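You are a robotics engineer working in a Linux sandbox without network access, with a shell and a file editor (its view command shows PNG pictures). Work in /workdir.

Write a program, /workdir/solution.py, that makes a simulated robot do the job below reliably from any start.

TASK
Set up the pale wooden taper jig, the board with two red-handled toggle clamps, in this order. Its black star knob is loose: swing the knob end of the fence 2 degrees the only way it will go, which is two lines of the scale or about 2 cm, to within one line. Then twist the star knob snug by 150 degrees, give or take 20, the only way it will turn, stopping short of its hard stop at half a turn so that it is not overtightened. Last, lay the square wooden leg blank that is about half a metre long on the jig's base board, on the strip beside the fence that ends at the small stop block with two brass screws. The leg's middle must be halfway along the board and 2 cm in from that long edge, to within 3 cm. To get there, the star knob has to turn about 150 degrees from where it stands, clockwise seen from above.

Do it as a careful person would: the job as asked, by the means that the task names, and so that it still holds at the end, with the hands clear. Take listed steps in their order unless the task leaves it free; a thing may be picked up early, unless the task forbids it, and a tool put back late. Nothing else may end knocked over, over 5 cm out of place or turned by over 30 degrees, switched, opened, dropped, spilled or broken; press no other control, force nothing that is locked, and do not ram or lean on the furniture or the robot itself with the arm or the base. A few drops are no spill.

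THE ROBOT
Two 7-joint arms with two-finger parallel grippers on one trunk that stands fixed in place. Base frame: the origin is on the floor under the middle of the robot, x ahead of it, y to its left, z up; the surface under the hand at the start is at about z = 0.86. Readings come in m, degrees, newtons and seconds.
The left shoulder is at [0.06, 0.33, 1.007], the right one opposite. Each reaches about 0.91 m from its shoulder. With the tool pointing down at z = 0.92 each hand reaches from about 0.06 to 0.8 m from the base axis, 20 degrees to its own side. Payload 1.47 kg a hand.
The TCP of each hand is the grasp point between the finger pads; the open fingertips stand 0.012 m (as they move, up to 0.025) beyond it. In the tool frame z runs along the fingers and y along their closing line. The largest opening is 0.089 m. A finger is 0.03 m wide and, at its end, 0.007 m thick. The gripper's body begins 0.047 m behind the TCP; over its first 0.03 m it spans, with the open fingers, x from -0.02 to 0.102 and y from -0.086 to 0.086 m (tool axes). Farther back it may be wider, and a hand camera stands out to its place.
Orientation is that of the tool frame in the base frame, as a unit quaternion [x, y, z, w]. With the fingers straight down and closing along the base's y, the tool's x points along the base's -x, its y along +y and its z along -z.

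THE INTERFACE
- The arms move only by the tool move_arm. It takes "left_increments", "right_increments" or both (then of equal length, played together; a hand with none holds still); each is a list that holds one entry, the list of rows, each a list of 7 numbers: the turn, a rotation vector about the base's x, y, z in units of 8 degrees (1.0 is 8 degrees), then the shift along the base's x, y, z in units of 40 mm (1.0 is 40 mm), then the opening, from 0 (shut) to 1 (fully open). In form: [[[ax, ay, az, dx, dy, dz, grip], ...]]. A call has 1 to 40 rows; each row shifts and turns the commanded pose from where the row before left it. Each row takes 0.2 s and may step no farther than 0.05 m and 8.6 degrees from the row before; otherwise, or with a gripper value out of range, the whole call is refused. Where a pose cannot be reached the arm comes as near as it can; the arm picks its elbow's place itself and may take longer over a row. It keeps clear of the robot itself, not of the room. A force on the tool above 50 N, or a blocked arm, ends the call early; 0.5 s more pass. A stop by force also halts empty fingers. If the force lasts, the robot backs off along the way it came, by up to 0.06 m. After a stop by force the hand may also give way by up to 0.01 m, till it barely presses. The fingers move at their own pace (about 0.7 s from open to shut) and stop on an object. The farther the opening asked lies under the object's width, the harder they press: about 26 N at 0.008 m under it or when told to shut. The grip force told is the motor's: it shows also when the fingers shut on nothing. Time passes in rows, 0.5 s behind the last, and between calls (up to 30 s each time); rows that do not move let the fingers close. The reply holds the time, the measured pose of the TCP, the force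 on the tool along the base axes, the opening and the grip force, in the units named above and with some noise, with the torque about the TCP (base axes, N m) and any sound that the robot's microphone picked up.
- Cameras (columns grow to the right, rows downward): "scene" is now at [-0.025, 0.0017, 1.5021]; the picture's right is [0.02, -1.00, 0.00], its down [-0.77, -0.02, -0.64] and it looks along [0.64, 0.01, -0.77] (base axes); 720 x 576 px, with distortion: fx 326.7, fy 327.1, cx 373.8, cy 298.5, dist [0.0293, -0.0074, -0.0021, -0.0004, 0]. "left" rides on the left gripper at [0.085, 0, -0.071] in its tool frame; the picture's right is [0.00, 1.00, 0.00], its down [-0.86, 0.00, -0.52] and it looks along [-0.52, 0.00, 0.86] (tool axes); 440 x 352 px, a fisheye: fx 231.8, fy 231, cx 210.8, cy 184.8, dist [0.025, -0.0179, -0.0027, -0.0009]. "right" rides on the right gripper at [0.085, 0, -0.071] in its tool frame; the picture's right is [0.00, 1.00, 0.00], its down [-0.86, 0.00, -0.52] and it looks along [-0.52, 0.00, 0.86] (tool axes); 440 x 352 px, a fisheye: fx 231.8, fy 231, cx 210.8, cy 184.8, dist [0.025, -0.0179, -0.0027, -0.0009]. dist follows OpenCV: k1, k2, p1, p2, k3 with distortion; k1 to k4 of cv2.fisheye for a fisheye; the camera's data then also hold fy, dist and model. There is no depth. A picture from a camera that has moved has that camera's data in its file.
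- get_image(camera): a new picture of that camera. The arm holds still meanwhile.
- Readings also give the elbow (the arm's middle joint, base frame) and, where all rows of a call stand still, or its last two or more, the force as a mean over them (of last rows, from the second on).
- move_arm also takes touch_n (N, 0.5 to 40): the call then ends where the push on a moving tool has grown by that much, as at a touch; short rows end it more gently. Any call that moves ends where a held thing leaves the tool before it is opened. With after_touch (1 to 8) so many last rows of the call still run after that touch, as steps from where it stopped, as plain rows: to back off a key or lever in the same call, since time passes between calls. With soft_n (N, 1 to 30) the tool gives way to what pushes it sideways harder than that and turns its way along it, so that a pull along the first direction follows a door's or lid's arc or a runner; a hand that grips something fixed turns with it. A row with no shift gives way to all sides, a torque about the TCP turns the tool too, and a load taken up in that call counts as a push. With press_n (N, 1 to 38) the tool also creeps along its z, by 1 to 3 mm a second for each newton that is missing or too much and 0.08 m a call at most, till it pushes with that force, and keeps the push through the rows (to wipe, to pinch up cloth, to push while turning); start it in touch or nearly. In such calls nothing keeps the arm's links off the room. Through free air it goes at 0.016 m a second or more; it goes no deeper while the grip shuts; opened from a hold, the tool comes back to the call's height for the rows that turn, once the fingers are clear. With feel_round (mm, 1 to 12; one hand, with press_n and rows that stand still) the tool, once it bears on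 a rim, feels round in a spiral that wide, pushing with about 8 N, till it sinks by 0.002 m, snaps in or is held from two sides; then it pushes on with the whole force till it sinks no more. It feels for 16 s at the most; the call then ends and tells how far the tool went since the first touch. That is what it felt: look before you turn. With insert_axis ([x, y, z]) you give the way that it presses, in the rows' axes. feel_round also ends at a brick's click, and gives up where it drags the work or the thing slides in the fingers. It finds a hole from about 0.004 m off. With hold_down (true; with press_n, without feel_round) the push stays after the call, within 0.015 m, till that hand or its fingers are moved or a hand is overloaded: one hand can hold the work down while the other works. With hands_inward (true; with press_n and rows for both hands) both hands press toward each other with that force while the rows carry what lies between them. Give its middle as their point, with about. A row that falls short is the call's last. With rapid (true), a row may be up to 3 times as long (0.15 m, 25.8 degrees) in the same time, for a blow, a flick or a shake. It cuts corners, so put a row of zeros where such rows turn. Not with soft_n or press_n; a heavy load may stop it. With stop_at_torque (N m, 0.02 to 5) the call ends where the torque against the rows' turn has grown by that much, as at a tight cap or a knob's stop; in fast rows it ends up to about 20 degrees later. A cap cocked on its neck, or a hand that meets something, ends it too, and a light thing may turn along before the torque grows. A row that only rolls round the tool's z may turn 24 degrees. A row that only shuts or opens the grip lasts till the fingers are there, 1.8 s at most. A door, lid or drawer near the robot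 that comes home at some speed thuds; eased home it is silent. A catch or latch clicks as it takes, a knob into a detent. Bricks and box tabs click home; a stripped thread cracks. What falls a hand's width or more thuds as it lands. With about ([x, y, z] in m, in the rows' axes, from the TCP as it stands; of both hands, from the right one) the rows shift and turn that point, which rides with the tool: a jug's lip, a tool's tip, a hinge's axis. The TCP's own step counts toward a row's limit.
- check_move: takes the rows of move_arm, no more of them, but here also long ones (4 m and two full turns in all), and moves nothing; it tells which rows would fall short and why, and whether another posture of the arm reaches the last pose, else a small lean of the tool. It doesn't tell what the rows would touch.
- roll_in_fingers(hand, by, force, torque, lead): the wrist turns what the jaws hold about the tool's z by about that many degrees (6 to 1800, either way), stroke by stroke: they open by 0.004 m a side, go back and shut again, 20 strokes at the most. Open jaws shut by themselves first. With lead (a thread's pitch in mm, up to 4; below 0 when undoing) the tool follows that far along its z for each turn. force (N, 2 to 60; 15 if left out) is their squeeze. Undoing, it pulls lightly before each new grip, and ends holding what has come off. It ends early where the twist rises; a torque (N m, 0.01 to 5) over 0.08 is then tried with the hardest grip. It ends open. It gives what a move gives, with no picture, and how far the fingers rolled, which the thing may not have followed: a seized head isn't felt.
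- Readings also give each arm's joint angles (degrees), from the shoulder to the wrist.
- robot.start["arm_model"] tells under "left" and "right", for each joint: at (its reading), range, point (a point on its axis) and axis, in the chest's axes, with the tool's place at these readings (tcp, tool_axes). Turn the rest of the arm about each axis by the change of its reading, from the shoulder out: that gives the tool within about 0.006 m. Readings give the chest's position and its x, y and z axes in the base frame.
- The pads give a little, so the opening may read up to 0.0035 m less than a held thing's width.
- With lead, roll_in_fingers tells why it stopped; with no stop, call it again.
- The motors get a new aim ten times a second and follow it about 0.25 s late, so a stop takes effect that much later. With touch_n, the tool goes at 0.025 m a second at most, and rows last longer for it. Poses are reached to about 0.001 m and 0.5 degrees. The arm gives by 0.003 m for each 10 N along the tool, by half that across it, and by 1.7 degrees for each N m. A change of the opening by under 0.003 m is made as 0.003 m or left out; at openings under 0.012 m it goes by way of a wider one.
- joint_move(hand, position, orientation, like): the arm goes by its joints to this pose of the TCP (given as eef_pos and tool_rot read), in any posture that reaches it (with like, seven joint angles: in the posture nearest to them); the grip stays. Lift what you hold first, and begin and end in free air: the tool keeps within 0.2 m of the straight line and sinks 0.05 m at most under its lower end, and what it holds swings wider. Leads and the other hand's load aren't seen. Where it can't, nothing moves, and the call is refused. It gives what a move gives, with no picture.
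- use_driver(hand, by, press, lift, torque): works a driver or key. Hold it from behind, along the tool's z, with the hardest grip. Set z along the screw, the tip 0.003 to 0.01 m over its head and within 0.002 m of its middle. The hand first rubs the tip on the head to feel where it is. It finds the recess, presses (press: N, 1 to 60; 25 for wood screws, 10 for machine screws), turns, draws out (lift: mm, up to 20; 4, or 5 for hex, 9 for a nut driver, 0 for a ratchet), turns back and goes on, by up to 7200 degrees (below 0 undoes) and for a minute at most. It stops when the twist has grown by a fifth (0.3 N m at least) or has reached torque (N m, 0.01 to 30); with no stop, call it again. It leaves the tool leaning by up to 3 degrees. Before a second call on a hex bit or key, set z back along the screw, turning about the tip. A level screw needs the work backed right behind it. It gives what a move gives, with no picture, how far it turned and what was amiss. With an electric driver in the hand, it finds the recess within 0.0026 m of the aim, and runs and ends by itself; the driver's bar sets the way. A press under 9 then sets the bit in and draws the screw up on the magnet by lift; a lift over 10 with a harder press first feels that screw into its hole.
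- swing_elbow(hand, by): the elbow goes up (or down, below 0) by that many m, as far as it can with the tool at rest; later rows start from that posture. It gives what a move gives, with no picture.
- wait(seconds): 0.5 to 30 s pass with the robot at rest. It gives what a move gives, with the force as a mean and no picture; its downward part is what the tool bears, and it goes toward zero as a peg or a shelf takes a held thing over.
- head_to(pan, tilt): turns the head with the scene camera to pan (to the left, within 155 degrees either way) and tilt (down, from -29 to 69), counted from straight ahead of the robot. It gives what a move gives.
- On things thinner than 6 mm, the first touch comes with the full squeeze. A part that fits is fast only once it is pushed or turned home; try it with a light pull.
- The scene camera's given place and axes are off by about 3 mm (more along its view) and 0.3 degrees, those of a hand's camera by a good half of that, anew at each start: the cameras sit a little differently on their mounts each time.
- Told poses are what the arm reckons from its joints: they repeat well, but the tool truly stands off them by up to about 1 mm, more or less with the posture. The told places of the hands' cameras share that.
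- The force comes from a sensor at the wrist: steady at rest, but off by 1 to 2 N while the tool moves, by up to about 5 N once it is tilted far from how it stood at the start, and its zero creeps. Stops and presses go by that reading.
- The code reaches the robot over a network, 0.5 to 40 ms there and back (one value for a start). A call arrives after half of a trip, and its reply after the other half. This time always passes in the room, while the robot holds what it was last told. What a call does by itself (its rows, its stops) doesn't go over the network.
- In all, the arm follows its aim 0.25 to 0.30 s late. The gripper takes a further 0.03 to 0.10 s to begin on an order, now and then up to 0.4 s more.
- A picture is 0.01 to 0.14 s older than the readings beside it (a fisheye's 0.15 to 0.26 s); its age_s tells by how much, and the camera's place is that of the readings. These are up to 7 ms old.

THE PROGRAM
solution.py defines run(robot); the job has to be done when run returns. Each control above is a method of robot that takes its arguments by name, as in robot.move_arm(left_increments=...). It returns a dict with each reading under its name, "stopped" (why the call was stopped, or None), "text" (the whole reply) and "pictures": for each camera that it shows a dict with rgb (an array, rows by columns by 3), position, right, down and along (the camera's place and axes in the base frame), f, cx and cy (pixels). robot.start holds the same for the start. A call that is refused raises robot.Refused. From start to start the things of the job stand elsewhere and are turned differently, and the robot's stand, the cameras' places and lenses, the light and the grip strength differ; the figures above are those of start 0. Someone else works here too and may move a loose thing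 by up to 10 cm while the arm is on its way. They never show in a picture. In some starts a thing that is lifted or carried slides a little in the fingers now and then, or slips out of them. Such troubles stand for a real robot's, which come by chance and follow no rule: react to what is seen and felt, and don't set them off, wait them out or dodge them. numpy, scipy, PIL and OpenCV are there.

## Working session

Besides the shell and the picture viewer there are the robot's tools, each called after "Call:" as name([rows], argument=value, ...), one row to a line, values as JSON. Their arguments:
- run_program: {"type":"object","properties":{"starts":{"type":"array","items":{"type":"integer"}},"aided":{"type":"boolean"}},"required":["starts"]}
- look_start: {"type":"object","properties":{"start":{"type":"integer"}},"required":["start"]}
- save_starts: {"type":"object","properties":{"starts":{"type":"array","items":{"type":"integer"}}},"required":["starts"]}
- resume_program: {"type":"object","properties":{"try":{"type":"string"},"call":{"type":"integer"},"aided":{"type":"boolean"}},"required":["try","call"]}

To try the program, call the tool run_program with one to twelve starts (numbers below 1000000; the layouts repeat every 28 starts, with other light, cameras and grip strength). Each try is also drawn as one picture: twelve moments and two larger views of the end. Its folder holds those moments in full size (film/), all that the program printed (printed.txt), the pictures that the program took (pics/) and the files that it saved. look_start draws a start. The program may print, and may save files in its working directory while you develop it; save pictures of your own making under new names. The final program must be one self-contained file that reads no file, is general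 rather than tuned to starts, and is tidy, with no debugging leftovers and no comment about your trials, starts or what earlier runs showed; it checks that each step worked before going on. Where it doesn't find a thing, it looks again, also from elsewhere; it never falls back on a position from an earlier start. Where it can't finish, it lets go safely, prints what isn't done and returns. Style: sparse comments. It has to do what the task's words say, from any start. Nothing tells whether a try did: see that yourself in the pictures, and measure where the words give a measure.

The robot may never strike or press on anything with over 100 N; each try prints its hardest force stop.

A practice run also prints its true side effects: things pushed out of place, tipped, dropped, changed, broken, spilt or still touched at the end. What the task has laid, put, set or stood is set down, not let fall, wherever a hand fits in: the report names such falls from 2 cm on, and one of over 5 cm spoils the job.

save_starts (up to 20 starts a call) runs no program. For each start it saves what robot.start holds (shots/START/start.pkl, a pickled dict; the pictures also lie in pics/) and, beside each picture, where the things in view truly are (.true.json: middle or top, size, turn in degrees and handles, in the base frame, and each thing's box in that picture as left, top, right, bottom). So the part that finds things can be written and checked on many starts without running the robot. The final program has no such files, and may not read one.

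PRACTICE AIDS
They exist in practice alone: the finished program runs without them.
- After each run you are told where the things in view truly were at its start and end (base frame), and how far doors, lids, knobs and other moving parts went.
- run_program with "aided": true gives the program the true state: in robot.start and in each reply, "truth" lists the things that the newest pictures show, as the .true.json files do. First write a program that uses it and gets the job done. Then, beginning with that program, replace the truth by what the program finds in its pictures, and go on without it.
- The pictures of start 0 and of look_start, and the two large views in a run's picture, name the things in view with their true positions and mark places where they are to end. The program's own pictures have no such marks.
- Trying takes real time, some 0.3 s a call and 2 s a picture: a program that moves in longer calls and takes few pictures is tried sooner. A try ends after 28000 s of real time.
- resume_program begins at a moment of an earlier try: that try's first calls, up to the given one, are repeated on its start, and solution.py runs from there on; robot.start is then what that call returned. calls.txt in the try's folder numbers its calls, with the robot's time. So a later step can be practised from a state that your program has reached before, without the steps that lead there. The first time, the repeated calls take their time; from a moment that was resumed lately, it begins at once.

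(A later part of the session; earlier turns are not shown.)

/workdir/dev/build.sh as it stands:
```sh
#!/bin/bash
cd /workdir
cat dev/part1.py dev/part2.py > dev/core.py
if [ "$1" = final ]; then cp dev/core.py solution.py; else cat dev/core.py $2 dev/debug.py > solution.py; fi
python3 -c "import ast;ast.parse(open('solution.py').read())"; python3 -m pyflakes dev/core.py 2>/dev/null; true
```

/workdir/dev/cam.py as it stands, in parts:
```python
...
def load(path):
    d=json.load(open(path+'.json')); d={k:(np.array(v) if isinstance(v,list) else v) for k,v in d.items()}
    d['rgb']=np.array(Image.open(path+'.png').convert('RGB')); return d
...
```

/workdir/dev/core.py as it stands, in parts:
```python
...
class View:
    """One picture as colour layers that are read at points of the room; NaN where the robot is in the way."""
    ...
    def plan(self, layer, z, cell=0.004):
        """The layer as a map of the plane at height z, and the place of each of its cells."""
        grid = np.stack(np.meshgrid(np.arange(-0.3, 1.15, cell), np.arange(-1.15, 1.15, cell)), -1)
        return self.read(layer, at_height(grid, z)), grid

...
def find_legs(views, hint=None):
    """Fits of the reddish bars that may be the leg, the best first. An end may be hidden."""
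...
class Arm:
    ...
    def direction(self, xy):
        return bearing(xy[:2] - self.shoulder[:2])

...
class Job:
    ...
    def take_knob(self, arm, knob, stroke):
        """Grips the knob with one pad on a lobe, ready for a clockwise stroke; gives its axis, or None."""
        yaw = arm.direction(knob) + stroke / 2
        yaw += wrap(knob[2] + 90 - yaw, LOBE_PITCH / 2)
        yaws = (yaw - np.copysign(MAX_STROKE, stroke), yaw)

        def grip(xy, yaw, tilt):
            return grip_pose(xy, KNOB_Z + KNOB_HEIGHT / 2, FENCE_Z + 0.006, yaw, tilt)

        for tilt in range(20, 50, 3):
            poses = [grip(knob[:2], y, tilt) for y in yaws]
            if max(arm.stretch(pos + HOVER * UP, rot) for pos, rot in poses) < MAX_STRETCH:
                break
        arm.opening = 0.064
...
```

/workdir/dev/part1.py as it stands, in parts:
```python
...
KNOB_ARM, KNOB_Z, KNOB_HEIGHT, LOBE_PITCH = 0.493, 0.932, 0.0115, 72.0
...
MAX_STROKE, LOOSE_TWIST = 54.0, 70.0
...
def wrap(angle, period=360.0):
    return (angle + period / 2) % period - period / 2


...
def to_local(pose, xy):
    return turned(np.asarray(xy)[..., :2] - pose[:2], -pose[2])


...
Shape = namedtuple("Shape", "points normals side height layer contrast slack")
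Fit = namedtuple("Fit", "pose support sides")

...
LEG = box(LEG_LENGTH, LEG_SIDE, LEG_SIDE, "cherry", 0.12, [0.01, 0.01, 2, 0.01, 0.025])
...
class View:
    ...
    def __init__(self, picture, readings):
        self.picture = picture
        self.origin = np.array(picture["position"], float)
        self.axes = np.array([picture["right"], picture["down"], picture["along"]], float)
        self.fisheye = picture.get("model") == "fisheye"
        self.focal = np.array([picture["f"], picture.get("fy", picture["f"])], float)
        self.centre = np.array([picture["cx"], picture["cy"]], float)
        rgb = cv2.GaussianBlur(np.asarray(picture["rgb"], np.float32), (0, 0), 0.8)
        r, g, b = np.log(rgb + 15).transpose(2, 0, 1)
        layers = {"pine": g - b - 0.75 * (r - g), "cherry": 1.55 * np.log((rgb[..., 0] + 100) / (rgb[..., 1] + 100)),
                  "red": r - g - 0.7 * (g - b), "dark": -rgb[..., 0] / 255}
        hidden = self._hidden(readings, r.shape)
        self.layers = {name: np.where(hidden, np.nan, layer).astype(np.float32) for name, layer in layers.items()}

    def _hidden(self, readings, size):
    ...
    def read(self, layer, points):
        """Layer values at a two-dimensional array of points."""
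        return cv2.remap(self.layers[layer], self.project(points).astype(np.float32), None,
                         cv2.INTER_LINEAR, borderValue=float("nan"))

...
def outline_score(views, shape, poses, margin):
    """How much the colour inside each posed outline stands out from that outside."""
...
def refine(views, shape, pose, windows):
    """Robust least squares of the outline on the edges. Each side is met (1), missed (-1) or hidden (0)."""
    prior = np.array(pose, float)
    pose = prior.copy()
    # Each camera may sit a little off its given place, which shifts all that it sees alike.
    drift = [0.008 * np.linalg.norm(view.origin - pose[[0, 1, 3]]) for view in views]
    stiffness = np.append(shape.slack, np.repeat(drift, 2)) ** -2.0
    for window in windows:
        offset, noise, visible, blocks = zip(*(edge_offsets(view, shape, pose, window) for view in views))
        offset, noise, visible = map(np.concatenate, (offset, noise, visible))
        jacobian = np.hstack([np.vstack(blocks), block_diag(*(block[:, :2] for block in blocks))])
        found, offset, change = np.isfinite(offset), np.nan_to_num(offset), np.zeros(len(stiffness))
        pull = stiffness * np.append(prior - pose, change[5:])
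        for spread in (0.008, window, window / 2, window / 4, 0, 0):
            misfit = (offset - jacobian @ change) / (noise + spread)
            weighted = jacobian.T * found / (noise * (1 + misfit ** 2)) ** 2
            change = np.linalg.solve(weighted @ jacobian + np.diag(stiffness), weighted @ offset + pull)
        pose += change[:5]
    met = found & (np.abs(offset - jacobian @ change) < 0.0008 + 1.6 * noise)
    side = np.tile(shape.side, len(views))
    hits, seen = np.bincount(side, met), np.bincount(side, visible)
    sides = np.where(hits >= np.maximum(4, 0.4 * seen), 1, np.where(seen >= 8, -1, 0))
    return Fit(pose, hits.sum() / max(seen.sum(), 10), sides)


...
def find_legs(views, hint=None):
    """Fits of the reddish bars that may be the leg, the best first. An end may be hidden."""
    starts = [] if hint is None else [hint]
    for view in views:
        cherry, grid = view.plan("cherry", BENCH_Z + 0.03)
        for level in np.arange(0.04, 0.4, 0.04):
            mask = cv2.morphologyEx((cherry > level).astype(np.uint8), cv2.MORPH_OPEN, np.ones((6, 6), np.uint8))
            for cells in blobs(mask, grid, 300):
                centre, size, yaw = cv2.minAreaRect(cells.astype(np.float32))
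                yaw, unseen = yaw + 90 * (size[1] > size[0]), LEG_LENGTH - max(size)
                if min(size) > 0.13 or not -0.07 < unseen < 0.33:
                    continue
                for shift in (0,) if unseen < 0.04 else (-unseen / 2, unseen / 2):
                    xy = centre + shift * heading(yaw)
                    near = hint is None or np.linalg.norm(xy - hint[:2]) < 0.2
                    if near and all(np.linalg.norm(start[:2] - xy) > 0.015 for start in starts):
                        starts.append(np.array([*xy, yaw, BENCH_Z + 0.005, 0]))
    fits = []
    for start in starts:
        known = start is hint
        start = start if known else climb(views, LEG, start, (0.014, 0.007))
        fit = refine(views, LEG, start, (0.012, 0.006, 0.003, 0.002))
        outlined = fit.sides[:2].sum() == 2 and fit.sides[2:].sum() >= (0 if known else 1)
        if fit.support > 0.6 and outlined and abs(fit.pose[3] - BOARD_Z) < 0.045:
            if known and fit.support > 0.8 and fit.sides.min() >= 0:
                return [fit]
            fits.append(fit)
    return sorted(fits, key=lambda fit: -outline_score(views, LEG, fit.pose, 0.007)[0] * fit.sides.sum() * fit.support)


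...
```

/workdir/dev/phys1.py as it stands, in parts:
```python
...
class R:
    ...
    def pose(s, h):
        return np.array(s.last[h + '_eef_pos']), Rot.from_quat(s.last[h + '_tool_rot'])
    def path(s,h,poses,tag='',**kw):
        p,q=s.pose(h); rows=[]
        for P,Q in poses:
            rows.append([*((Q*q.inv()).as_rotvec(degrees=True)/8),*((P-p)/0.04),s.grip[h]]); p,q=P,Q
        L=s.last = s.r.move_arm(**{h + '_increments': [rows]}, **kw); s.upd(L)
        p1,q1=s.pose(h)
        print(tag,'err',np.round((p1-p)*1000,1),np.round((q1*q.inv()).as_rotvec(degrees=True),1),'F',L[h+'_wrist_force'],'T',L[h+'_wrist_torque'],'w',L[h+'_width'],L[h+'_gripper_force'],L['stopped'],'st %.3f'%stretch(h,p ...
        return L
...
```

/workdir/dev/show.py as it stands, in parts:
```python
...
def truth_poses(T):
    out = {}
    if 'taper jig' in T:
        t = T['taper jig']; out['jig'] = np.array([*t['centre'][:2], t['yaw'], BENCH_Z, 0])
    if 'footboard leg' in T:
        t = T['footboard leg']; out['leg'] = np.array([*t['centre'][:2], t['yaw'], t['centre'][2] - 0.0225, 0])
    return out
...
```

View /workdir/dev/show.png

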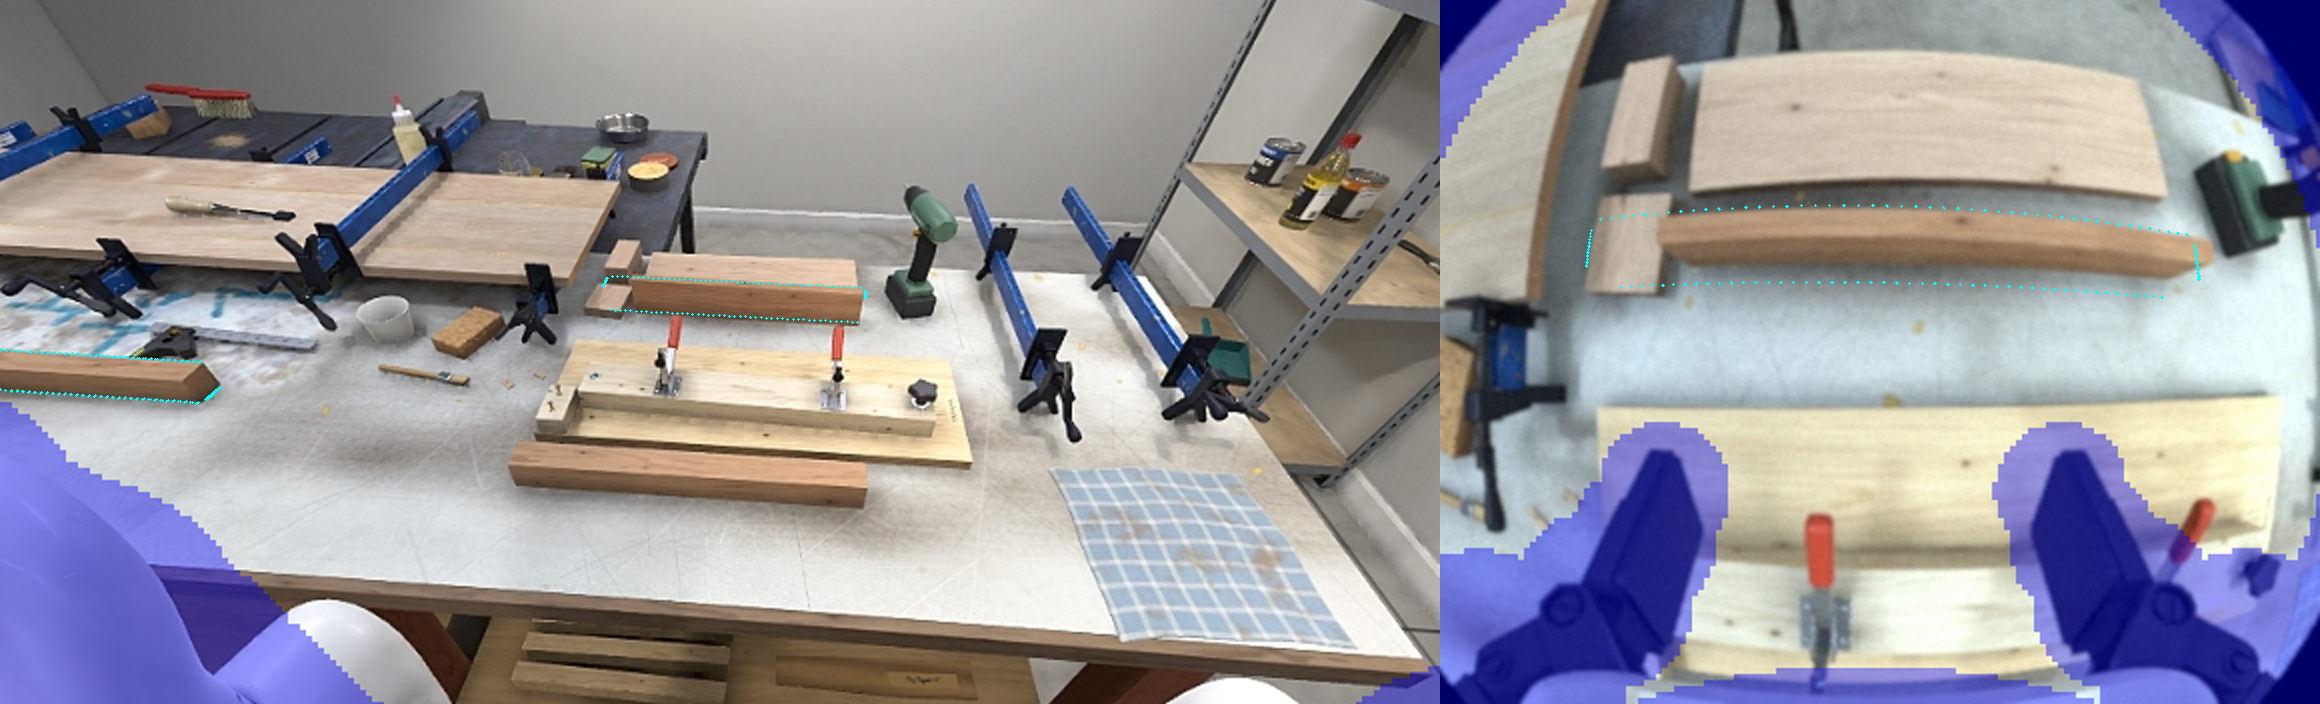

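```bash
cd /workdir && cat > dev/t5.py <<'EOF'
import sys, pickle
sys.path.insert(0, '/workdir/dev')
import core
from core import *
np.set_printoptions(suppress=True, linewidth=150)
P = {n: (c, p, r, t) for n, c, p, r, t in pickle.load(open(sys.argv[1] + '/pics.pkl', 'rb'))}
ns = list(map(int, sys.argv[2].split(',')))
views = [View(P[n][1], P[n][2]) for n in ns]
oc, orf = core.climb, core.refine
def c(v, s, p, m):
    q = oc(v, s, p, m); print('start', p[:3].round(3), '->', q[:3].round(3), end=' '); return q
def r(*a):
    f = orf(*a); print('fit', f.pose.round(3), round(f.support, 2), f.sides); return f
core.climb, core.refine = c, r
find_legs(views)
ch, grid = views[0].plan('cherry', 0.89)
cv2.imwrite('dev/show.png', cv2.resize(np.clip(np.nan_to_num(ch) * 800, 0, 255).astype(np.uint8).T[::-1, ::-1], None, fx=2, fy=2))
EOF
python3 dev/t5.py runs/012_start60 67
```

```text
start [  0.994  -1.022 139.574] -> [  1.009  -1.007 136.093] fit [  1.009  -1.007 136.313   0.865   0.   ] 0.42 [ 1 -1  1 -1]
start [  0.792  -0.85  139.574] -> [  0.821  -0.826 136.093] fit [  0.821  -0.826 136.253   0.865  -0.   ] 0.19 [ 1 -1 -1 -1]
start [ 0.647  0.906 91.169] -> [ 0.638  0.935 88.848] fit [ 0.638  0.942 88.952  0.866 -0.017] 0.48 [ 1  1 -1 -1]
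start [ 0.643  1.128 91.169] -> [ 0.643  1.157 90.009] fit [ 0.643  1.16  89.934  0.863 -0.003] 1.0 [1 1 1 0]
start [ 0.626 -0.028 90.   ] -> [ 0.616 -0.008 85.358] fit [ 0.612 -0.008 86.303  0.868 -0.017] 0.48 [ 1 -1 -1 -1]
start [ 0.626  0.016 90.   ] -> [ 0.616  0.006 86.519] fit [ 0.612  0.006 86.703  0.869 -0.011] 0.48 [ 1 -1 -1 -1]
start [ 0.53   0.144 90.   ] -> [ 0.52   0.139 91.16 ] fit [ 0.52   0.138 89.857  0.863 -0.011] 0.7 [-1  1  1  1]
start [  0.338  -0.439 127.999] -> [  0.313  -0.439 126.838] fit [  0.315  -0.437 126.404   0.864  -0.002] 0.27 [-1 -1 -1 -1]
start [  0.157  -0.209 127.999] -> [  0.167  -0.233 125.678] fit [  0.17   -0.234 124.933   0.866  -0.003] 0.28 [-1  1  1 -1]
start [ 0.246 -0.204 90.   ] -> [ 0.246 -0.189 93.481] fit [ 0.248 -0.185 92.57   0.863  0.008] 0.15 [-1 -1 -1 -1]
start [ 0.246 -0.012 90.   ] -> [ 0.275 -0.012 85.358] fit [ 0.283 -0.011 89.52   0.869 -0.02 ] 0.43 [ 1 -1 -1 -1]
start [ 0.155  0.227 46.005] -> [ 0.155  0.251 51.807] fit [ 0.159  0.25  52.701  0.864  0.001] 0.23 [-1  1 -1 -1]
start [ 0.313  0.39  46.005] -> [ 0.283  0.41  50.647] fit [ 0.284  0.406 51.532  0.862  0.003] 0.21 [-1 -1 -1 -1]
start [ 0.646  1.175 90.   ] -> [ 0.641  1.161 88.84 ] fit [ 0.642  1.162 89.642  0.862 -0.008] 1.0 [1 1 1 0]
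start [ 0.947 -0.045 86.186] -> [ 0.951 -0.025 89.667] fit [ 0.946 -0.025 90.013  0.874  0.005] 0.56 [ 1  1 -1 -1]
start [ 0.959  0.136 86.186] -> [ 0.954  0.116 89.667] fit [ 0.956  0.119 89.029  0.865 -0.009] 0.8 [1 1 1 1]
```

View /workdir/dev/show.png

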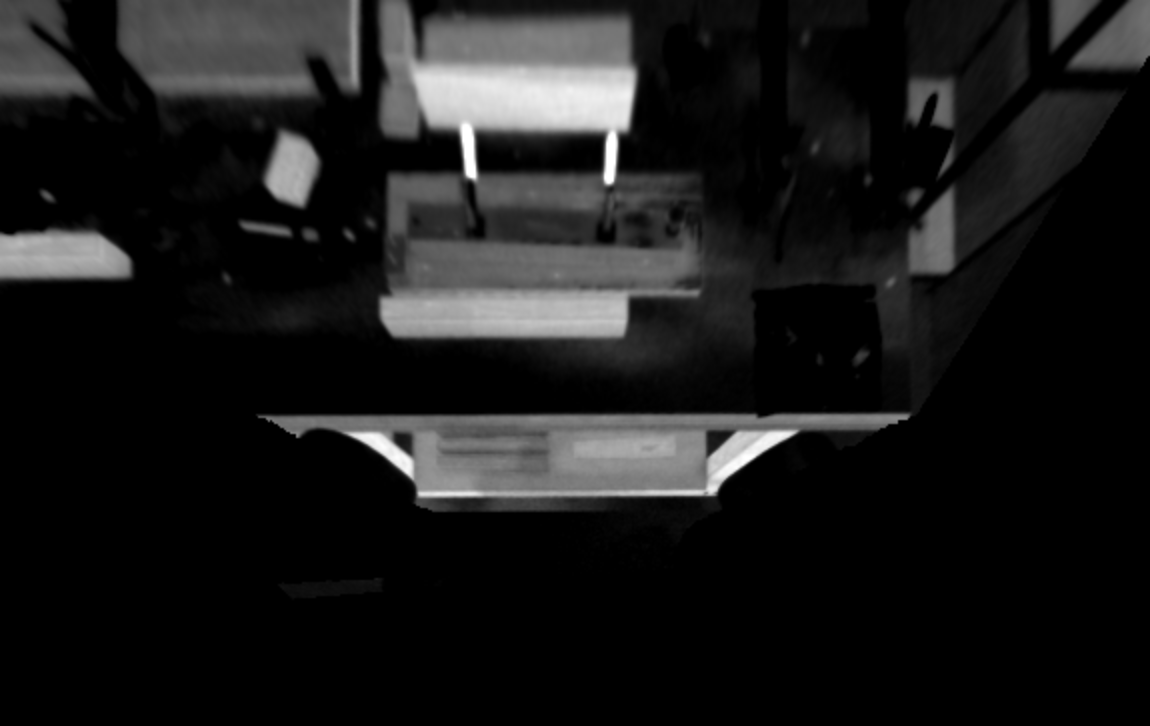

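```bash
cd /workdir && python3 - <<'EOF'
s = open('dev/part1.py').read()
old = s[s.index('        r, g, b = np.log(rgb + 15)'):s.index('        hidden = self._hidden(')]
new = '''        shade, light = np.log(rgb + 15), np.log(rgb + 100)
        layers = {"pine": shade @ [-0.75, 1.75, -1], "red": shade @ [1, -1.7, 0.7],
                  "cherry": light @ [2.5, -3.5, 1], "dark": -rgb[..., 0] / 255}
'''
s = s.replace(old, new).replace("self._hidden(readings, r.shape)", "self._hidden(readings, rgb.shape[:2])")
s = s.replace('''    return Fit(pose, hits.sum() / max(seen.sum(), 10), sides)
''', '''    hits, seen = met.reshape(len(views), -1).sum(1), visible.reshape(len(views), -1).sum(1)
    return Fit(pose, hits.sum() / max(seen.sum(), 10), sides, ((hits + 3) / (seen + 3)).min())
''').replace('"pose support sides")', '"pose support sides least")')
s = s.replace('''    return sorted(fits, key=lambda fit: -outline_score(views, LEG, fit.pose, 0.007)[0] * fit.sides.sum() * fit.support)
''', '''    return sorted(fits, key=lambda fit: -fit.support - 0.15 * fit.sides.sum())
''')
open('dev/part1.py', 'w').write(s)
s = open('dev/part2.py').read()
s = s.replace('''        yaw = arm.direction(knob) + stroke / 2
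        yaw += wrap(knob[2] + 90 - yaw, LOBE_PITCH / 2)
        yaws = (yaw - np.copysign(MAX_STROKE, stroke), yaw)
''', '''        span = np.copysign(MAX_STROKE, stroke)
        yaw = arm.direction(knob) + span / 2
        yaw += wrap(knob[2] + 90 - yaw, LOBE_PITCH / 2)
        yaws = (yaw - span, yaw)
''')
open('dev/part2.py', 'w').write(s)
EOF
dev/build.sh; cat > dev/t6.py <<'EOF'
"""statistics of leg fits over runs"""
import sys, pickle, glob
sys.path.insert(0, '/workdir/dev')
from core import *
from show import truth_poses
from multiprocessing import Pool
am = pickle.load(open('/workdir/shots/6/start.pkl','rb'))['arm_model']
def one(run):
    rng = np.random.default_rng(0); out = []
    L = pickle.load(open(run + '/pics.pkl', 'rb'))
    for i, (n, c, p, r, t) in enumerate(L):
        if c != 'scene': continue
        r.setdefault('arm_model', am); T = truth_poses(t)
        if 'leg' not in T: continue
        if i and L[i - 1][0] == n - 1 and L[i - 1][1] != 'scene':
            L[i - 1][3].setdefault('arm_model', am); cam = np.array(L[i - 1][2]['position'])
            if np.linalg.norm(cam[:2] - T['leg'][:2]) > 0.15: continue
            views = [View(L[i - 1][2], L[i - 1][3]), View(p, r)]
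            fits = find_legs(views, T['leg'] + rng.normal(size=5) * [0.003, 0.003, 0.5, 0.003, 0.005]); k = 'over' if cam[2] > 1.19 else 'close'
        else:
            fits = find_legs([View(p, r)]); k = 'scene'
        if not fits: out.append((run, n, k, None)); continue
        f = fits[0]; e = 1000 * to_local(T['leg'], f.pose)
        out.append((run, n, k, [e[0], e[1], wrap(f.pose[2] - T['leg'][2], 180), 1000 * (f.pose[3] - T['leg'][3]), 1000 * f.pose[4], f.support, f.least, f.sides[2:].sum()]))
    return out
if __name__ == '__main__':
    np.set_printoptions(suppress=True, precision=2, linewidth=150)
    runs = [r for a in sys.argv[1:] for r in sorted(glob.glob(a))]
    R = sum(Pool(4).map(one, runs), [])
    for k in ('scene', 'over', 'close'):
        A = [(r, n, v) for r, n, kk, v in R if kk == k]
        print(k, len(A), 'none:', [(r[5:], n) for r, n, v in A if v is None])
        A = [a for a in A if a[2] is not None]; M = np.array([a[2] for a in A])
        for q in (0, 5, 50, 95, 100): print('   %3d' % q, np.percentile(M, q, axis=0))
        for r, n, v in A:
            if abs(v[0]) > 15 or abs(v[1]) > (12 if k == 'scene' else 5) or v[6] < 0.75 or (k == 'over' and v[7] < 2) or (k != 'scene' and abs(v[3]) > 8): print('      ', r[5:], n, np.array(v))
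EOF
nproc; time python3 dev/t6.py 'runs/009*' 'runs/010_start[028]' 'runs/010_start15' 'runs/011*' 'runs/012*'; python3 dev/t5.py runs/012_start60 79,80 | tail -12
```

```text
2
scene 39 none: []
     0 [-11.64  -6.    -1.35  -4.75 -33.87   0.9    0.9    1.  ]
     5 [ -8.54  -5.35  -1.3   -1.9  -32.05   0.96   0.96   1.9 ]
    50 [1.36 0.07 0.21 0.12 5.05 1.   1.   2.  ]
    95 [ 5.65  8.49  0.57 13.26 15.15  1.    1.    2.  ]
   100 [ 8.91 10.38  0.89 13.89 15.55  1.    1.    2.  ]
over 55 none: []
     0 [ -4.7   -1.09  -0.45  -4.57 -23.61   0.94   0.9    2.  ]
     5 [ -3.82  -0.41  -0.38  -3.34 -20.54   0.95   0.91   2.  ]
    50 [-1.2   1.26  0.06 -0.4  -1.93  1.    1.    2.  ]
    95 [0.71 2.56 0.4  2.71 5.88 1.   1.   2.  ]
   100 [ 1.3   2.97  0.56  3.32 11.03  1.    1.    2.  ]
close 75 none: []
     0 [ -8.01  -4.4   -0.66  -5.01 -14.69   0.82   0.5    0.  ]
     5 [-4.29 -2.58 -0.36 -3.95 -9.97  0.89  0.88  0.  ]
    50 [-0.11 -0.4  -0.02 -0.75 -0.77  1.    1.    2.  ]
    95 [ 4.54  3.16  0.44  3.14 10.78  1.    1.    2.  ]
   100 [ 6.19  8.04  0.58 11.89 23.42  1.    1.    2.  ]
       009_start6 96 [-8.01  8.01  0.32 11.32 -1.05  0.82  0.52  2.  ]
       010_start0 104 [ 5.07  8.04 -0.01 10.89 10.61  0.82  0.5   2.  ]
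       010_start8 81 [-0.38 -4.4  -0.35 11.89 11.66  1.    1.    2.  ]
start [  0.345  -0.423 127.776] -> [  0.316  -0.453 131.257] fit [  0.317  -0.453 131.305   0.864   0.001] 0.29 [ 1 -1 -1  1]
start [  0.199  -0.234 127.776] -> [  0.194  -0.254 120.813] fit [  0.193  -0.253 121.674   0.865   0.001] 0.32 [-1  1  1 -1]
start [ 0.268 -0.239 90.   ] -> [ 0.293 -0.249 90.   ] fit [ 0.29  -0.249 90.19   0.863 -0.001] 0.42 [ 1 -1 -1 -1]
start [ 0.268  0.039 90.   ] -> [ 0.288  0.059 90.   ] fit [ 0.287  0.059 90.209  0.865  0.001] 0.42 [ 1 -1 -1 -1]
start [ 0.138  0.211 33.69 ] -> [ 0.114  0.202 34.85 ] fit [ 0.11   0.202 33.345  0.863 -0.006] 0.21 [-1 -1  0  1]
start [ 0.348  0.351 33.69 ] -> [ 0.363  0.371 32.53 ] fit [ 0.367  0.37  31.937  0.865 -0.002] 0.27 [-1 -1  1  0]
start [  0.335  -0.442 126.607] -> [  0.31   -0.437 126.607] fit [  0.309  -0.434 124.203   0.863  -0.002] 0.33 [-1  1 -1  1]
start [  0.168  -0.217 126.607] -> [  0.172  -0.241 125.447] fit [  0.175  -0.238 124.431   0.865   0.001] 0.28 [-1  1 -1 -1]
start [ 0.646  1.184 90.   ] -> [ 0.641  1.159 87.679] fit [ 0.642  1.159 89.176  0.863 -0.014] 1.0 [1 1 0 0]
start [  0.347  -0.46  125.134] -> [  0.342  -0.485 121.653] fit [  0.339  -0.484 122.445   0.865  -0.001] 0.31 [-1  1 -1  1]
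start [  0.161  -0.196 125.134] -> [  0.171  -0.225 125.134] fit [  0.17   -0.228 124.368   0.868  -0.003] 0.25 [-1 -1  1 -1]
start [ 0.956  0.132 85.865] -> [ 0.942  0.117 90.507] fit [ 0.937  0.116 88.691  0.871 -0.001] 0.64 [1 1 1 1]
real	0m13.925s
user	0m26.362s
sys	0m0.477s
```

```bash
cd /workdir && wc -l dev/part1.py dev/part2.py dev/debug.py && cat dev/part1.py
```

```text
  382 dev/part1.py
  552 dev/part2.py
   59 dev/debug.py
  993 total
"""Set up the taper jig: swing its fence, snug its star knob, lay the leg blank on it.

Lengths are in metres, angles in degrees. A thing's pose is [x, y, yaw, z of its
underside, slope along its length]. The jig's own axes run along the board toward
the knob and across it, away from the strip that takes the leg.
"""
from collections import namedtuple

import cv2
import numpy as np
from scipy.linalg import block_diag
from scipy.spatial.transform import Rotation

BENCH_Z, BOARD_Z, FENCE_Z = 0.860, 0.878, 0.914
BOARD_LENGTH, BOARD_WIDTH, FENCE_WIDTH = 0.640, 0.234, 0.070
STRIP_EDGE = -BOARD_WIDTH / 2
PIVOT = np.array([-0.245, -0.023])
KNOB_ARM, KNOB_Z, KNOB_HEIGHT, LOBE_PITCH = 0.493, 0.932, 0.0115, 72.0
HANDLES, HANDLE_Z = np.array([[-0.13, 0.04], [0.12, 0.04]]), 0.962
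LEG_LENGTH, LEG_SIDE = 0.483, 0.045

SWING, TWIST, LEG_INSET = 2.0, 150.0, 0.020
MAX_STROKE, LOOSE_TWIST = 54.0, 70.0
CARRY_Z, CLEAR_Z, HOVER = BOARD_Z + 0.014, 1.04, 0.055

SHOULDERS = {"left": np.array([0.06, 0.33, 1.007]), "right": np.array([0.06, -0.33, 1.007])}
WRIST_TO_TCP, WRIST_OFFSET, MAX_STRETCH, MIN_STRETCH = 0.247, 0.076, 0.634, 0.33
FULL_OPENING, FINGER_REACH, FINGER_WIDTH, FINGER_THICKNESS = 0.089, 0.0235, 0.030, 0.014
HAND_CAMERA = np.array([0.085, 0.0, -0.071])
UP = np.array([0.0, 0.0, 1.0])


class Failure(Exception):
    """A step cannot be finished."""


# ---------------------------------------------------------------- geometry

def heading(angle):
    return np.array([np.cos(np.radians(angle)), np.sin(np.radians(angle))])


def bearing(vector):
    return np.degrees(np.arctan2(vector[1], vector[0]))


def wrap(angle, period=360.0):
    return (angle + period / 2) % period - period / 2


def turned(xy, angle):
    xy = np.asarray(xy, float)
    c, s = heading(angle)
    return np.stack([c * xy[..., 0] - s * xy[..., 1], s * xy[..., 0] + c * xy[..., 1]], -1)


def to_base(pose, local):
    return pose[:2] + turned(local, pose[2])


def to_local(pose, xy):
    return turned(np.asarray(xy)[..., :2] - pose[:2], -pose[2])


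def at_height(xy, z):
    xy = np.asarray(xy, float)
    return np.concatenate([xy, np.broadcast_to(z, xy.shape[:-1])[..., None]], -1)


def spin(angle):
    return Rotation.from_euler("z", angle, degrees=True)


def tool(yaw, tilt):
    """Fingers down, the camera's side toward yaw, the fingertips leaning that way by tilt."""
    return Rotation.from_euler("ZYX", [yaw, -tilt, 180], degrees=True)


def grip_pose(xy, z, floor, yaw, tilt):
    """Tool pose with the fingers' centre line through (xy, z) and their lowest corner at floor."""
    rot = tool(yaw, tilt)
    axis = rot.apply(UP)
    tip_z = floor + FINGER_WIDTH / 2 * np.sin(np.radians(tilt))
    return at_height(xy, z) + axis * ((tip_z - z) / axis[2] - FINGER_REACH), rot


# ---------------------------------------------------------------- vision

OUTSIDE = -99.0
Shape = namedtuple("Shape", "points normals side height layer contrast slack")
Fit = namedtuple("Fit", "pose support sides least")


def box(length, width, height, layer, contrast, slack):
    """Outline of a box; sides 0 and 1 are the long ones, 2 and 3 the ends."""
    along = np.linspace(-1, 1, 48) * (length / 2 - 0.008)
    across = np.linspace(-1, 1, 12) * (width / 2 - 0.008)
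    points = [(a, s * width / 2) for s in (-1, 1) for a in along]
    points += [(s * length / 2, b) for s in (-1, 1) for b in across]
    side = np.repeat(range(4), [48, 48, 12, 12])
    normals = np.array([[0.0, -1], [0, 1], [-1, 0], [1, 0]])[side]
    return Shape(np.array(points), normals, side, height, layer, contrast, np.array(slack))


def star():
    """Outline of the knob, with a lobe along its yaw."""
    angle = np.arange(0, 360, 6.0)
    radius = 0.0181 + 0.0024 * np.cos(np.radians(5 * angle))
    points = (radius * heading(angle)).T
    normals = turned(np.roll(points, -1, 0) - np.roll(points, 1, 0), -90)
    normals /= np.linalg.norm(normals, axis=1, keepdims=True)
    return Shape(points, normals, (angle // 90).astype(int), KNOB_HEIGHT, "dark", 0.16,
                 np.array([0.01, 0.01, 30, 1e-5, 1e-5]))


BOARD = box(BOARD_LENGTH, BOARD_WIDTH, BOARD_Z - BENCH_Z, "pine", 0.10, [0.01, 0.01, 2, 1e-5, 1e-5])
LEG = box(LEG_LENGTH, LEG_SIDE, LEG_SIDE, "cherry", 0.12, [0.01, 0.01, 2, 0.01, 0.025])
KNOB = star()


def arm_chain(readings, side):
    """Corner points of an arm's links, from its mount to the wrist."""
    model = readings["arm_model"][side]
    points, axes = np.array(model["point"]), np.array(model["axis"])
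    for i, change in enumerate(np.subtract(readings[side + "_joint angles"], model["at"])):
        turn = Rotation.from_rotvec(axes[i] * change, degrees=True)
        points[i:], axes[i:] = points[i] + turn.apply(points[i:] - points[i]), turn.apply(axes[i:])
    forearm, wrist = (points[i] + axes[i] * (axes[i] @ (points[i - 1] - points[i])) for i in (4, 6))
    chain = np.array([points[0] - 0.22 * UP, *points[1:4], forearm, points[5], wrist, points[6]])
    return readings["chest position"] + chain @ np.array(readings["chest axes"])


def robot_balls(readings):
    """Balls (centre, radius) that cover both arms."""
    balls = []
    for side in SHOULDERS:
        tcp = np.array(readings[side + "_eef_pos"])
        rot = Rotation.from_quat(readings[side + "_tool_rot"])
        chain = arm_chain(readings, side)
        for a, b in zip(chain, chain[1:]):
            balls += [(centre, 0.075) for centre in np.linspace(a, b, int(np.linalg.norm(b - a) / 0.06) + 2)]
        half = readings[side + "_width"] / 2
        hand = [([0, 0, -0.10], 0.06), (HAND_CAMERA, 0.03)]
        hand += [([0, s * (half + out), z], radius) for s in (-1, 1) for out, z, radius in
                 ((0.008, 0.010, 0.018), (0.008, -0.008, 0.018), (0.012, -0.026, 0.02), (0.03, -0.052, 0.028))]
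        balls += [(tcp + rot.apply(centre), radius) for centre, radius in hand]
    return balls


class View:
    """One picture as colour layers that are read at points of the room; NaN where the robot is in the way."""

    def __init__(self, picture, readings):
        self.picture = picture
        self.origin = np.array(picture["position"], float)
        self.axes = np.array([picture["right"], picture["down"], picture["along"]], float)
        self.fisheye = picture.get("model") == "fisheye"
        self.focal = np.array([picture["f"], picture.get("fy", picture["f"])], float)
        self.centre = np.array([picture["cx"], picture["cy"]], float)
        rgb = cv2.GaussianBlur(np.asarray(picture["rgb"], np.float32), (0, 0), 0.8)
        shade, light = np.log(rgb + 15), np.log(rgb + 100)
        layers = {"pine": shade @ [-0.75, 1.75, -1], "red": shade @ [1, -1.7, 0.7],
                  "cherry": light @ [2.5, -3.5, 1], "dark": -rgb[..., 0] / 255}
        hidden = self._hidden(readings, rgb.shape[:2])
        self.layers = {name: np.where(hidden, np.nan, layer).astype(np.float32) for name, layer in layers.items()}

    def _hidden(self, readings, size):
        rows, columns = np.mgrid[1:size[0]:3, 1:size[1]:3]
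        xy = (np.stack([columns, rows], -1) - self.centre) / self.focal
        radius = np.linalg.norm(xy, axis=-1) + 1e-9
        angle = radius if self.fisheye else np.arctan(radius)
        rays = at_height(xy * (np.sin(angle) / radius)[..., None], np.cos(angle)) @ self.axes
        hidden = angle > 1.02
        for centre, ball_radius in robot_balls(readings):
            offset = centre - self.origin
            clear = offset @ offset - ball_radius ** 2
            if clear > 0:
                hidden |= rays @ offset > np.sqrt(clear)
        return cv2.resize(hidden.astype(np.uint8), size[::-1], interpolation=cv2.INTER_NEAREST) > 0

    def project(self, points):
        local = (points - self.origin) @ self.axes.T
        xy, z = local[..., :2], local[..., 2:]
        radius = np.linalg.norm(xy, axis=-1, keepdims=True) + 1e-9
        angle = np.arctan2(radius, z)
        k = np.append(self.picture.get("dist", []), np.zeros(5))
        if self.fisheye:
            xy = xy / radius * angle * np.polyval([k[3], k[2], k[1], k[0], 1], angle ** 2)
        else:
            xy = xy / np.maximum(z, 0.01)
            r2 = (xy ** 2).sum(-1, keepdims=True)
            tangential = np.array([k[3], k[2]])
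            xy = xy * (np.polyval([k[4], k[1], k[0], 1], r2) + 2 * (xy @ tangential)[..., None]) + r2 * tangential
        return np.where(angle < 1.1, self.centre + self.focal * xy, OUTSIDE)

    def read(self, layer, points):
        """Layer values at a two-dimensional array of points."""
        return cv2.remap(self.layers[layer], self.project(points).astype(np.float32), None,
                         cv2.INTER_LINEAR, borderValue=float("nan"))

    def plan(self, layer, z, cell=0.004):
        """The layer as a map of the plane at height z, and the place of each of its cells."""
        grid = np.stack(np.meshgrid(np.arange(-0.3, 1.15, cell), np.arange(-1.15, 1.15, cell)), -1)
        return self.read(layer, at_height(grid, z)), grid

    def cover(self, leg):
        """Hides the leg from the search for the board's edges."""
        half = LEG_SIDE / 2
        rings = [[[*to_base(leg, [along, across]), leg[3] + leg[4] * along + up]
                  for across in (-half, half) for up in (0, LEG_SIDE)]
                 for along in np.linspace(-LEG_LENGTH / 2, LEG_LENGTH / 2, 25)]
        pixels = self.project(np.array(rings))
        for piece in np.concatenate([pixels[:-1], pixels[1:]], 1):
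            if (piece != OUTSIDE).all():
                cv2.fillConvexPoly(self.layers["pine"], cv2.convexHull(piece.round().astype(np.int32)), float("nan"))

    def silhouette(self, shape, poses):
        """Outline points and normals for each pose: lower edges of the faces that show, else upper edges."""
        poses = np.atleast_2d(poses)[:, None]
        xy = poses[..., :2] + turned(shape.points, poses[..., 2])
        normals = turned(shape.normals, poses[..., 2])
        away = ((self.origin[:2] - xy) * normals).sum(-1) < 0
        z = poses[..., 3] + poses[..., 4] * shape.points[:, 0] + shape.height * away
        return at_height(xy, z), at_height(normals, 0.0)


def blobs(mask, grid, least):
    count, labels, stats, _ = cv2.connectedComponentsWithStats(mask.astype(np.uint8))
    return [grid[labels == i] for i in range(1, count) if stats[i, cv2.CC_STAT_AREA] >= least]


def outline_score(views, shape, poses, margin):
    """How much the colour inside each posed outline stands out from that outside."""
    total = 0
    for view in views:
        points, normals = view.silhouette(shape, poses)
        step = view.read(shape.layer, points - margin * normals) - view.read(shape.layer, points + margin * normals)
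        total = total + np.nan_to_num(np.clip(step / shape.contrast, -0.5, 1)).mean(1)
    return total


def climb(views, shape, pose, margins):
    size = np.linalg.norm(shape.points, axis=1).max()
    steps = np.mgrid[-2:3, -2:3, -2:3].reshape(3, -1).T
    for margin in margins:
        poses = np.tile(pose, (len(steps), 1))
        poses[:, :3] += steps * margin * np.array([0.7, 0.7, np.degrees(0.7 / size)])
        pose = poses[np.argmax(outline_score(views, shape, poses, margin) - 0.002 * (steps ** 2).sum(1))]
    return pose


def edge_offsets(view, shape, pose, window):
    """Per outline point: offset of the nearby edge (NaN if none), its noise, visibility, pose Jacobian."""
    points, normals = (a[0] for a in view.silhouette(shape, pose))
    gain = np.linalg.norm(view.project(points + 0.001 * normals) - view.project(points), axis=1)
    pixel = 0.001 / np.clip(gain, 0.1, 5)
    count = int(min(60, 2 * window / pixel.min() + 6))
    offsets = pixel[:, None] * np.arange(-count - 3, count + 4) / 2
    profile = view.read(shape.layer, points[:, None] + offsets[..., None] * normals[:, None])
    drop, offsets = profile[:, :-6] - profile[:, 6:], offsets[:, 3:-3]
    visible = np.isfinite(drop[:, count - 1:count + 2]).all(1)
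    drop = np.nan_to_num(drop)
    span = (window + 3 * pixel)[:, None]
    peak = np.argmax(drop * np.maximum(1 - (offsets / span) ** 4, 0), 1)[:, None]
    strength = np.take_along_axis(drop, peak, 1)
    weight = np.maximum(drop - 0.6 * strength, 0) * (np.abs(np.arange(2 * count + 1) - peak) <= 5) + 1e-12
    found = visible & (strength[:, 0] > 0.3 * shape.contrast)
    offset = np.where(found, (weight * offsets).sum(1) / weight.sum(1), np.nan)
    sight = points - view.origin
    noise = 0.5 * pixel + 0.003 * np.linalg.norm(sight, axis=1)
    parallax = (sight * normals).sum(1) / -sight[:, 2]
    lever = (turned(shape.points, 90) * shape.normals).sum(1) * np.pi / 180
    jacobian = np.column_stack([normals[:, :2], lever, parallax, parallax * shape.points[:, 0]])
    return offset, noise, visible, jacobian


def refine(views, shape, pose, windows):
    """Robust least squares of the outline on the edges. Each side is met (1), missed (-1) or hidden (0)."""
    prior = np.array(pose, float)
    pose = prior.copy()
    # Each camera may sit a little off its given place, which shifts all that it sees alike.
    drift = [0.008 * np.linalg.norm(view.origin - pose[[0, 1, 3]]) for view in views]
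    stiffness = np.append(shape.slack, np.repeat(drift, 2)) ** -2.0
    for window in windows:
        offset, noise, visible, blocks = zip(*(edge_offsets(view, shape, pose, window) for view in views))
        offset, noise, visible = map(np.concatenate, (offset, noise, visible))
        jacobian = np.hstack([np.vstack(blocks), block_diag(*(block[:, :2] for block in blocks))])
        found, offset, change = np.isfinite(offset), np.nan_to_num(offset), np.zeros(len(stiffness))
        pull = stiffness * np.append(prior - pose, change[5:])
        for spread in (0.008, window, window / 2, window / 4, 0, 0):
            misfit = (offset - jacobian @ change) / (noise + spread)
            weighted = jacobian.T * found / (noise * (1 + misfit ** 2)) ** 2
            change = np.linalg.solve(weighted @ jacobian + np.diag(stiffness), weighted @ offset + pull)
        pose += change[:5]
    met = found & (np.abs(offset - jacobian @ change) < 0.0008 + 1.6 * noise)
    side = np.tile(shape.side, len(views))
    hits, seen = np.bincount(side, met), np.bincount(side, visible)
    sides = np.where(hits >= np.maximum(4, 0.4 * seen), 1, np.where(seen >= 8, -1, 0))
    hits, seen = met.reshape(len(views), -1).sum(1), visible.reshape(len(views), -1).sum(1)
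    return Fit(pose, hits.sum() / max(seen.sum(), 10), sides, ((hits + 3) / (seen + 3)).min())


def handle_redness(views, poses):
    """Strongest red at each toggle handle of each jig pose; NaN for a handle out of sight."""
    poses = np.atleast_2d(poses)[:, None]
    patch = np.mgrid[-1:2, -1:2].reshape(2, -1).T * [0.008, 0.018]
    xy = poses[..., :2] + turned((HANDLES[:, None] + patch).reshape(-1, 2), poses[..., 2])
    red = np.array([view.read("red", at_height(xy, HANDLE_Z)) for view in views]).reshape(len(views), -1, 2, 9)
    strongest = np.nan_to_num(red).max((0, 3))
    return np.where(np.isfinite(red).all(3).any(0) | (strongest > 0.35), strongest, np.nan)


def find_jig(views, hint=None):
    """Pose of the pale board that carries the red handles, or None."""
    guesses = []
    for view in views:
        red, grid = view.plan("red", HANDLE_Z)
        spots = [cells.mean(0) for cells in blobs(red > 0.42, grid, 8) if len(cells) < 300]
        guesses += [[*(spot - turned(handle, yaw)), yaw, BENCH_Z, 0]
                    for spot in spots[:40] for handle in HANDLES for yaw in range(-180, 180, 5)]
    starts = [] if hint is None else [hint]
    if guesses:
        guesses = np.array(guesses)
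        score = outline_score(views, BOARD, guesses, 0.022) / len(views)
        score += 0.15 * np.nan_to_num(np.clip(handle_redness(views, guesses) / 0.2 - 1, -1, 1)).sum(1)
        starts += [climb(views, BOARD, guesses[i], (0.016, 0.008, 0.005)) for i in np.argsort(-score)[:3]]
    best, best_score = None, 0
    for rank, start in enumerate(starts):
        fit = refine(views, BOARD, start, (0.008, 0.004, 0.002))
        red = handle_redness(views, fit.pose)[0]
        known = hint is not None and rank == 0
        handles, ends = (red > 0.3).any(), fit.sides[2:]
        placed = (handles or ends.sum() >= 0) if known else (handles and ends.max() > 0)
        if fit.support > 0.5 and fit.sides[:2].max() > 0 and placed and not (red < 0.3).any():
            score = outline_score(views, BOARD, fit.pose, 0.006)[0] * (1.1 if known else 1)
            if score > best_score:
                best, best_score = fit.pose, score
    return best


def find_knob(view, places):
    """Pose of the star knob close to one of the places, or None."""
    guesses = np.array([[*xy, yaw, KNOB_Z, 0] for xy in places for yaw in range(0, 72, 12)])
    start = guesses[np.argmax(outline_score([view], KNOB, guesses, 0.005))]
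    start = climb([view], KNOB, start, (0.004, 0.002))
    trials = start + np.outer(np.arange(-36, 36, 4), [0, 0, 1, 0, 0])
    fit = refine([view], KNOB, trials[np.argmax(outline_score([view], KNOB, trials, 0.0015))], (0.002, 0.001, 0.001))
    return fit.pose if fit.support > 0.7 and fit.sides.sum() >= 2 else None


def find_legs(views, hint=None):
    """Fits of the reddish bars that may be the leg, the best first. An end may be hidden."""
    starts = [] if hint is None else [hint]
    for view in views:
        cherry, grid = view.plan("cherry", BENCH_Z + 0.03)
        for level in np.arange(0.04, 0.4, 0.04):
            mask = cv2.morphologyEx((cherry > level).astype(np.uint8), cv2.MORPH_OPEN, np.ones((6, 6), np.uint8))
            for cells in blobs(mask, grid, 300):
                centre, size, yaw = cv2.minAreaRect(cells.astype(np.float32))
                yaw, unseen = yaw + 90 * (size[1] > size[0]), LEG_LENGTH - max(size)
                if min(size) > 0.13 or not -0.07 < unseen < 0.33:
                    continue
                for shift in (0,) if unseen < 0.04 else (-unseen / 2, unseen / 2):
                    xy = centre + shift * heading(yaw)
                    near = hint is None or np.linalg.norm(xy - hint[:2]) < 0.2
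                    if near and all(np.linalg.norm(start[:2] - xy) > 0.015 for start in starts):
                        starts.append(np.array([*xy, yaw, BENCH_Z + 0.005, 0]))
    fits = []
    for start in starts:
        known = start is hint
        start = start if known else climb(views, LEG, start, (0.014, 0.007))
        fit = refine(views, LEG, start, (0.012, 0.006, 0.003, 0.002))
        outlined = fit.sides[:2].sum() == 2 and fit.sides[2:].sum() >= (0 if known else 1)
        if fit.support > 0.6 and outlined and abs(fit.pose[3] - BOARD_Z) < 0.045:
            if known and fit.support > 0.8 and fit.sides.min() >= 0:
                return [fit]
            fits.append(fit)
    return sorted(fits, key=lambda fit: -fit.support - 0.15 * fit.sides.sum())


def fence_angle(jig, knob):
    return -bearing(to_local(jig, knob) - PIVOT)
```

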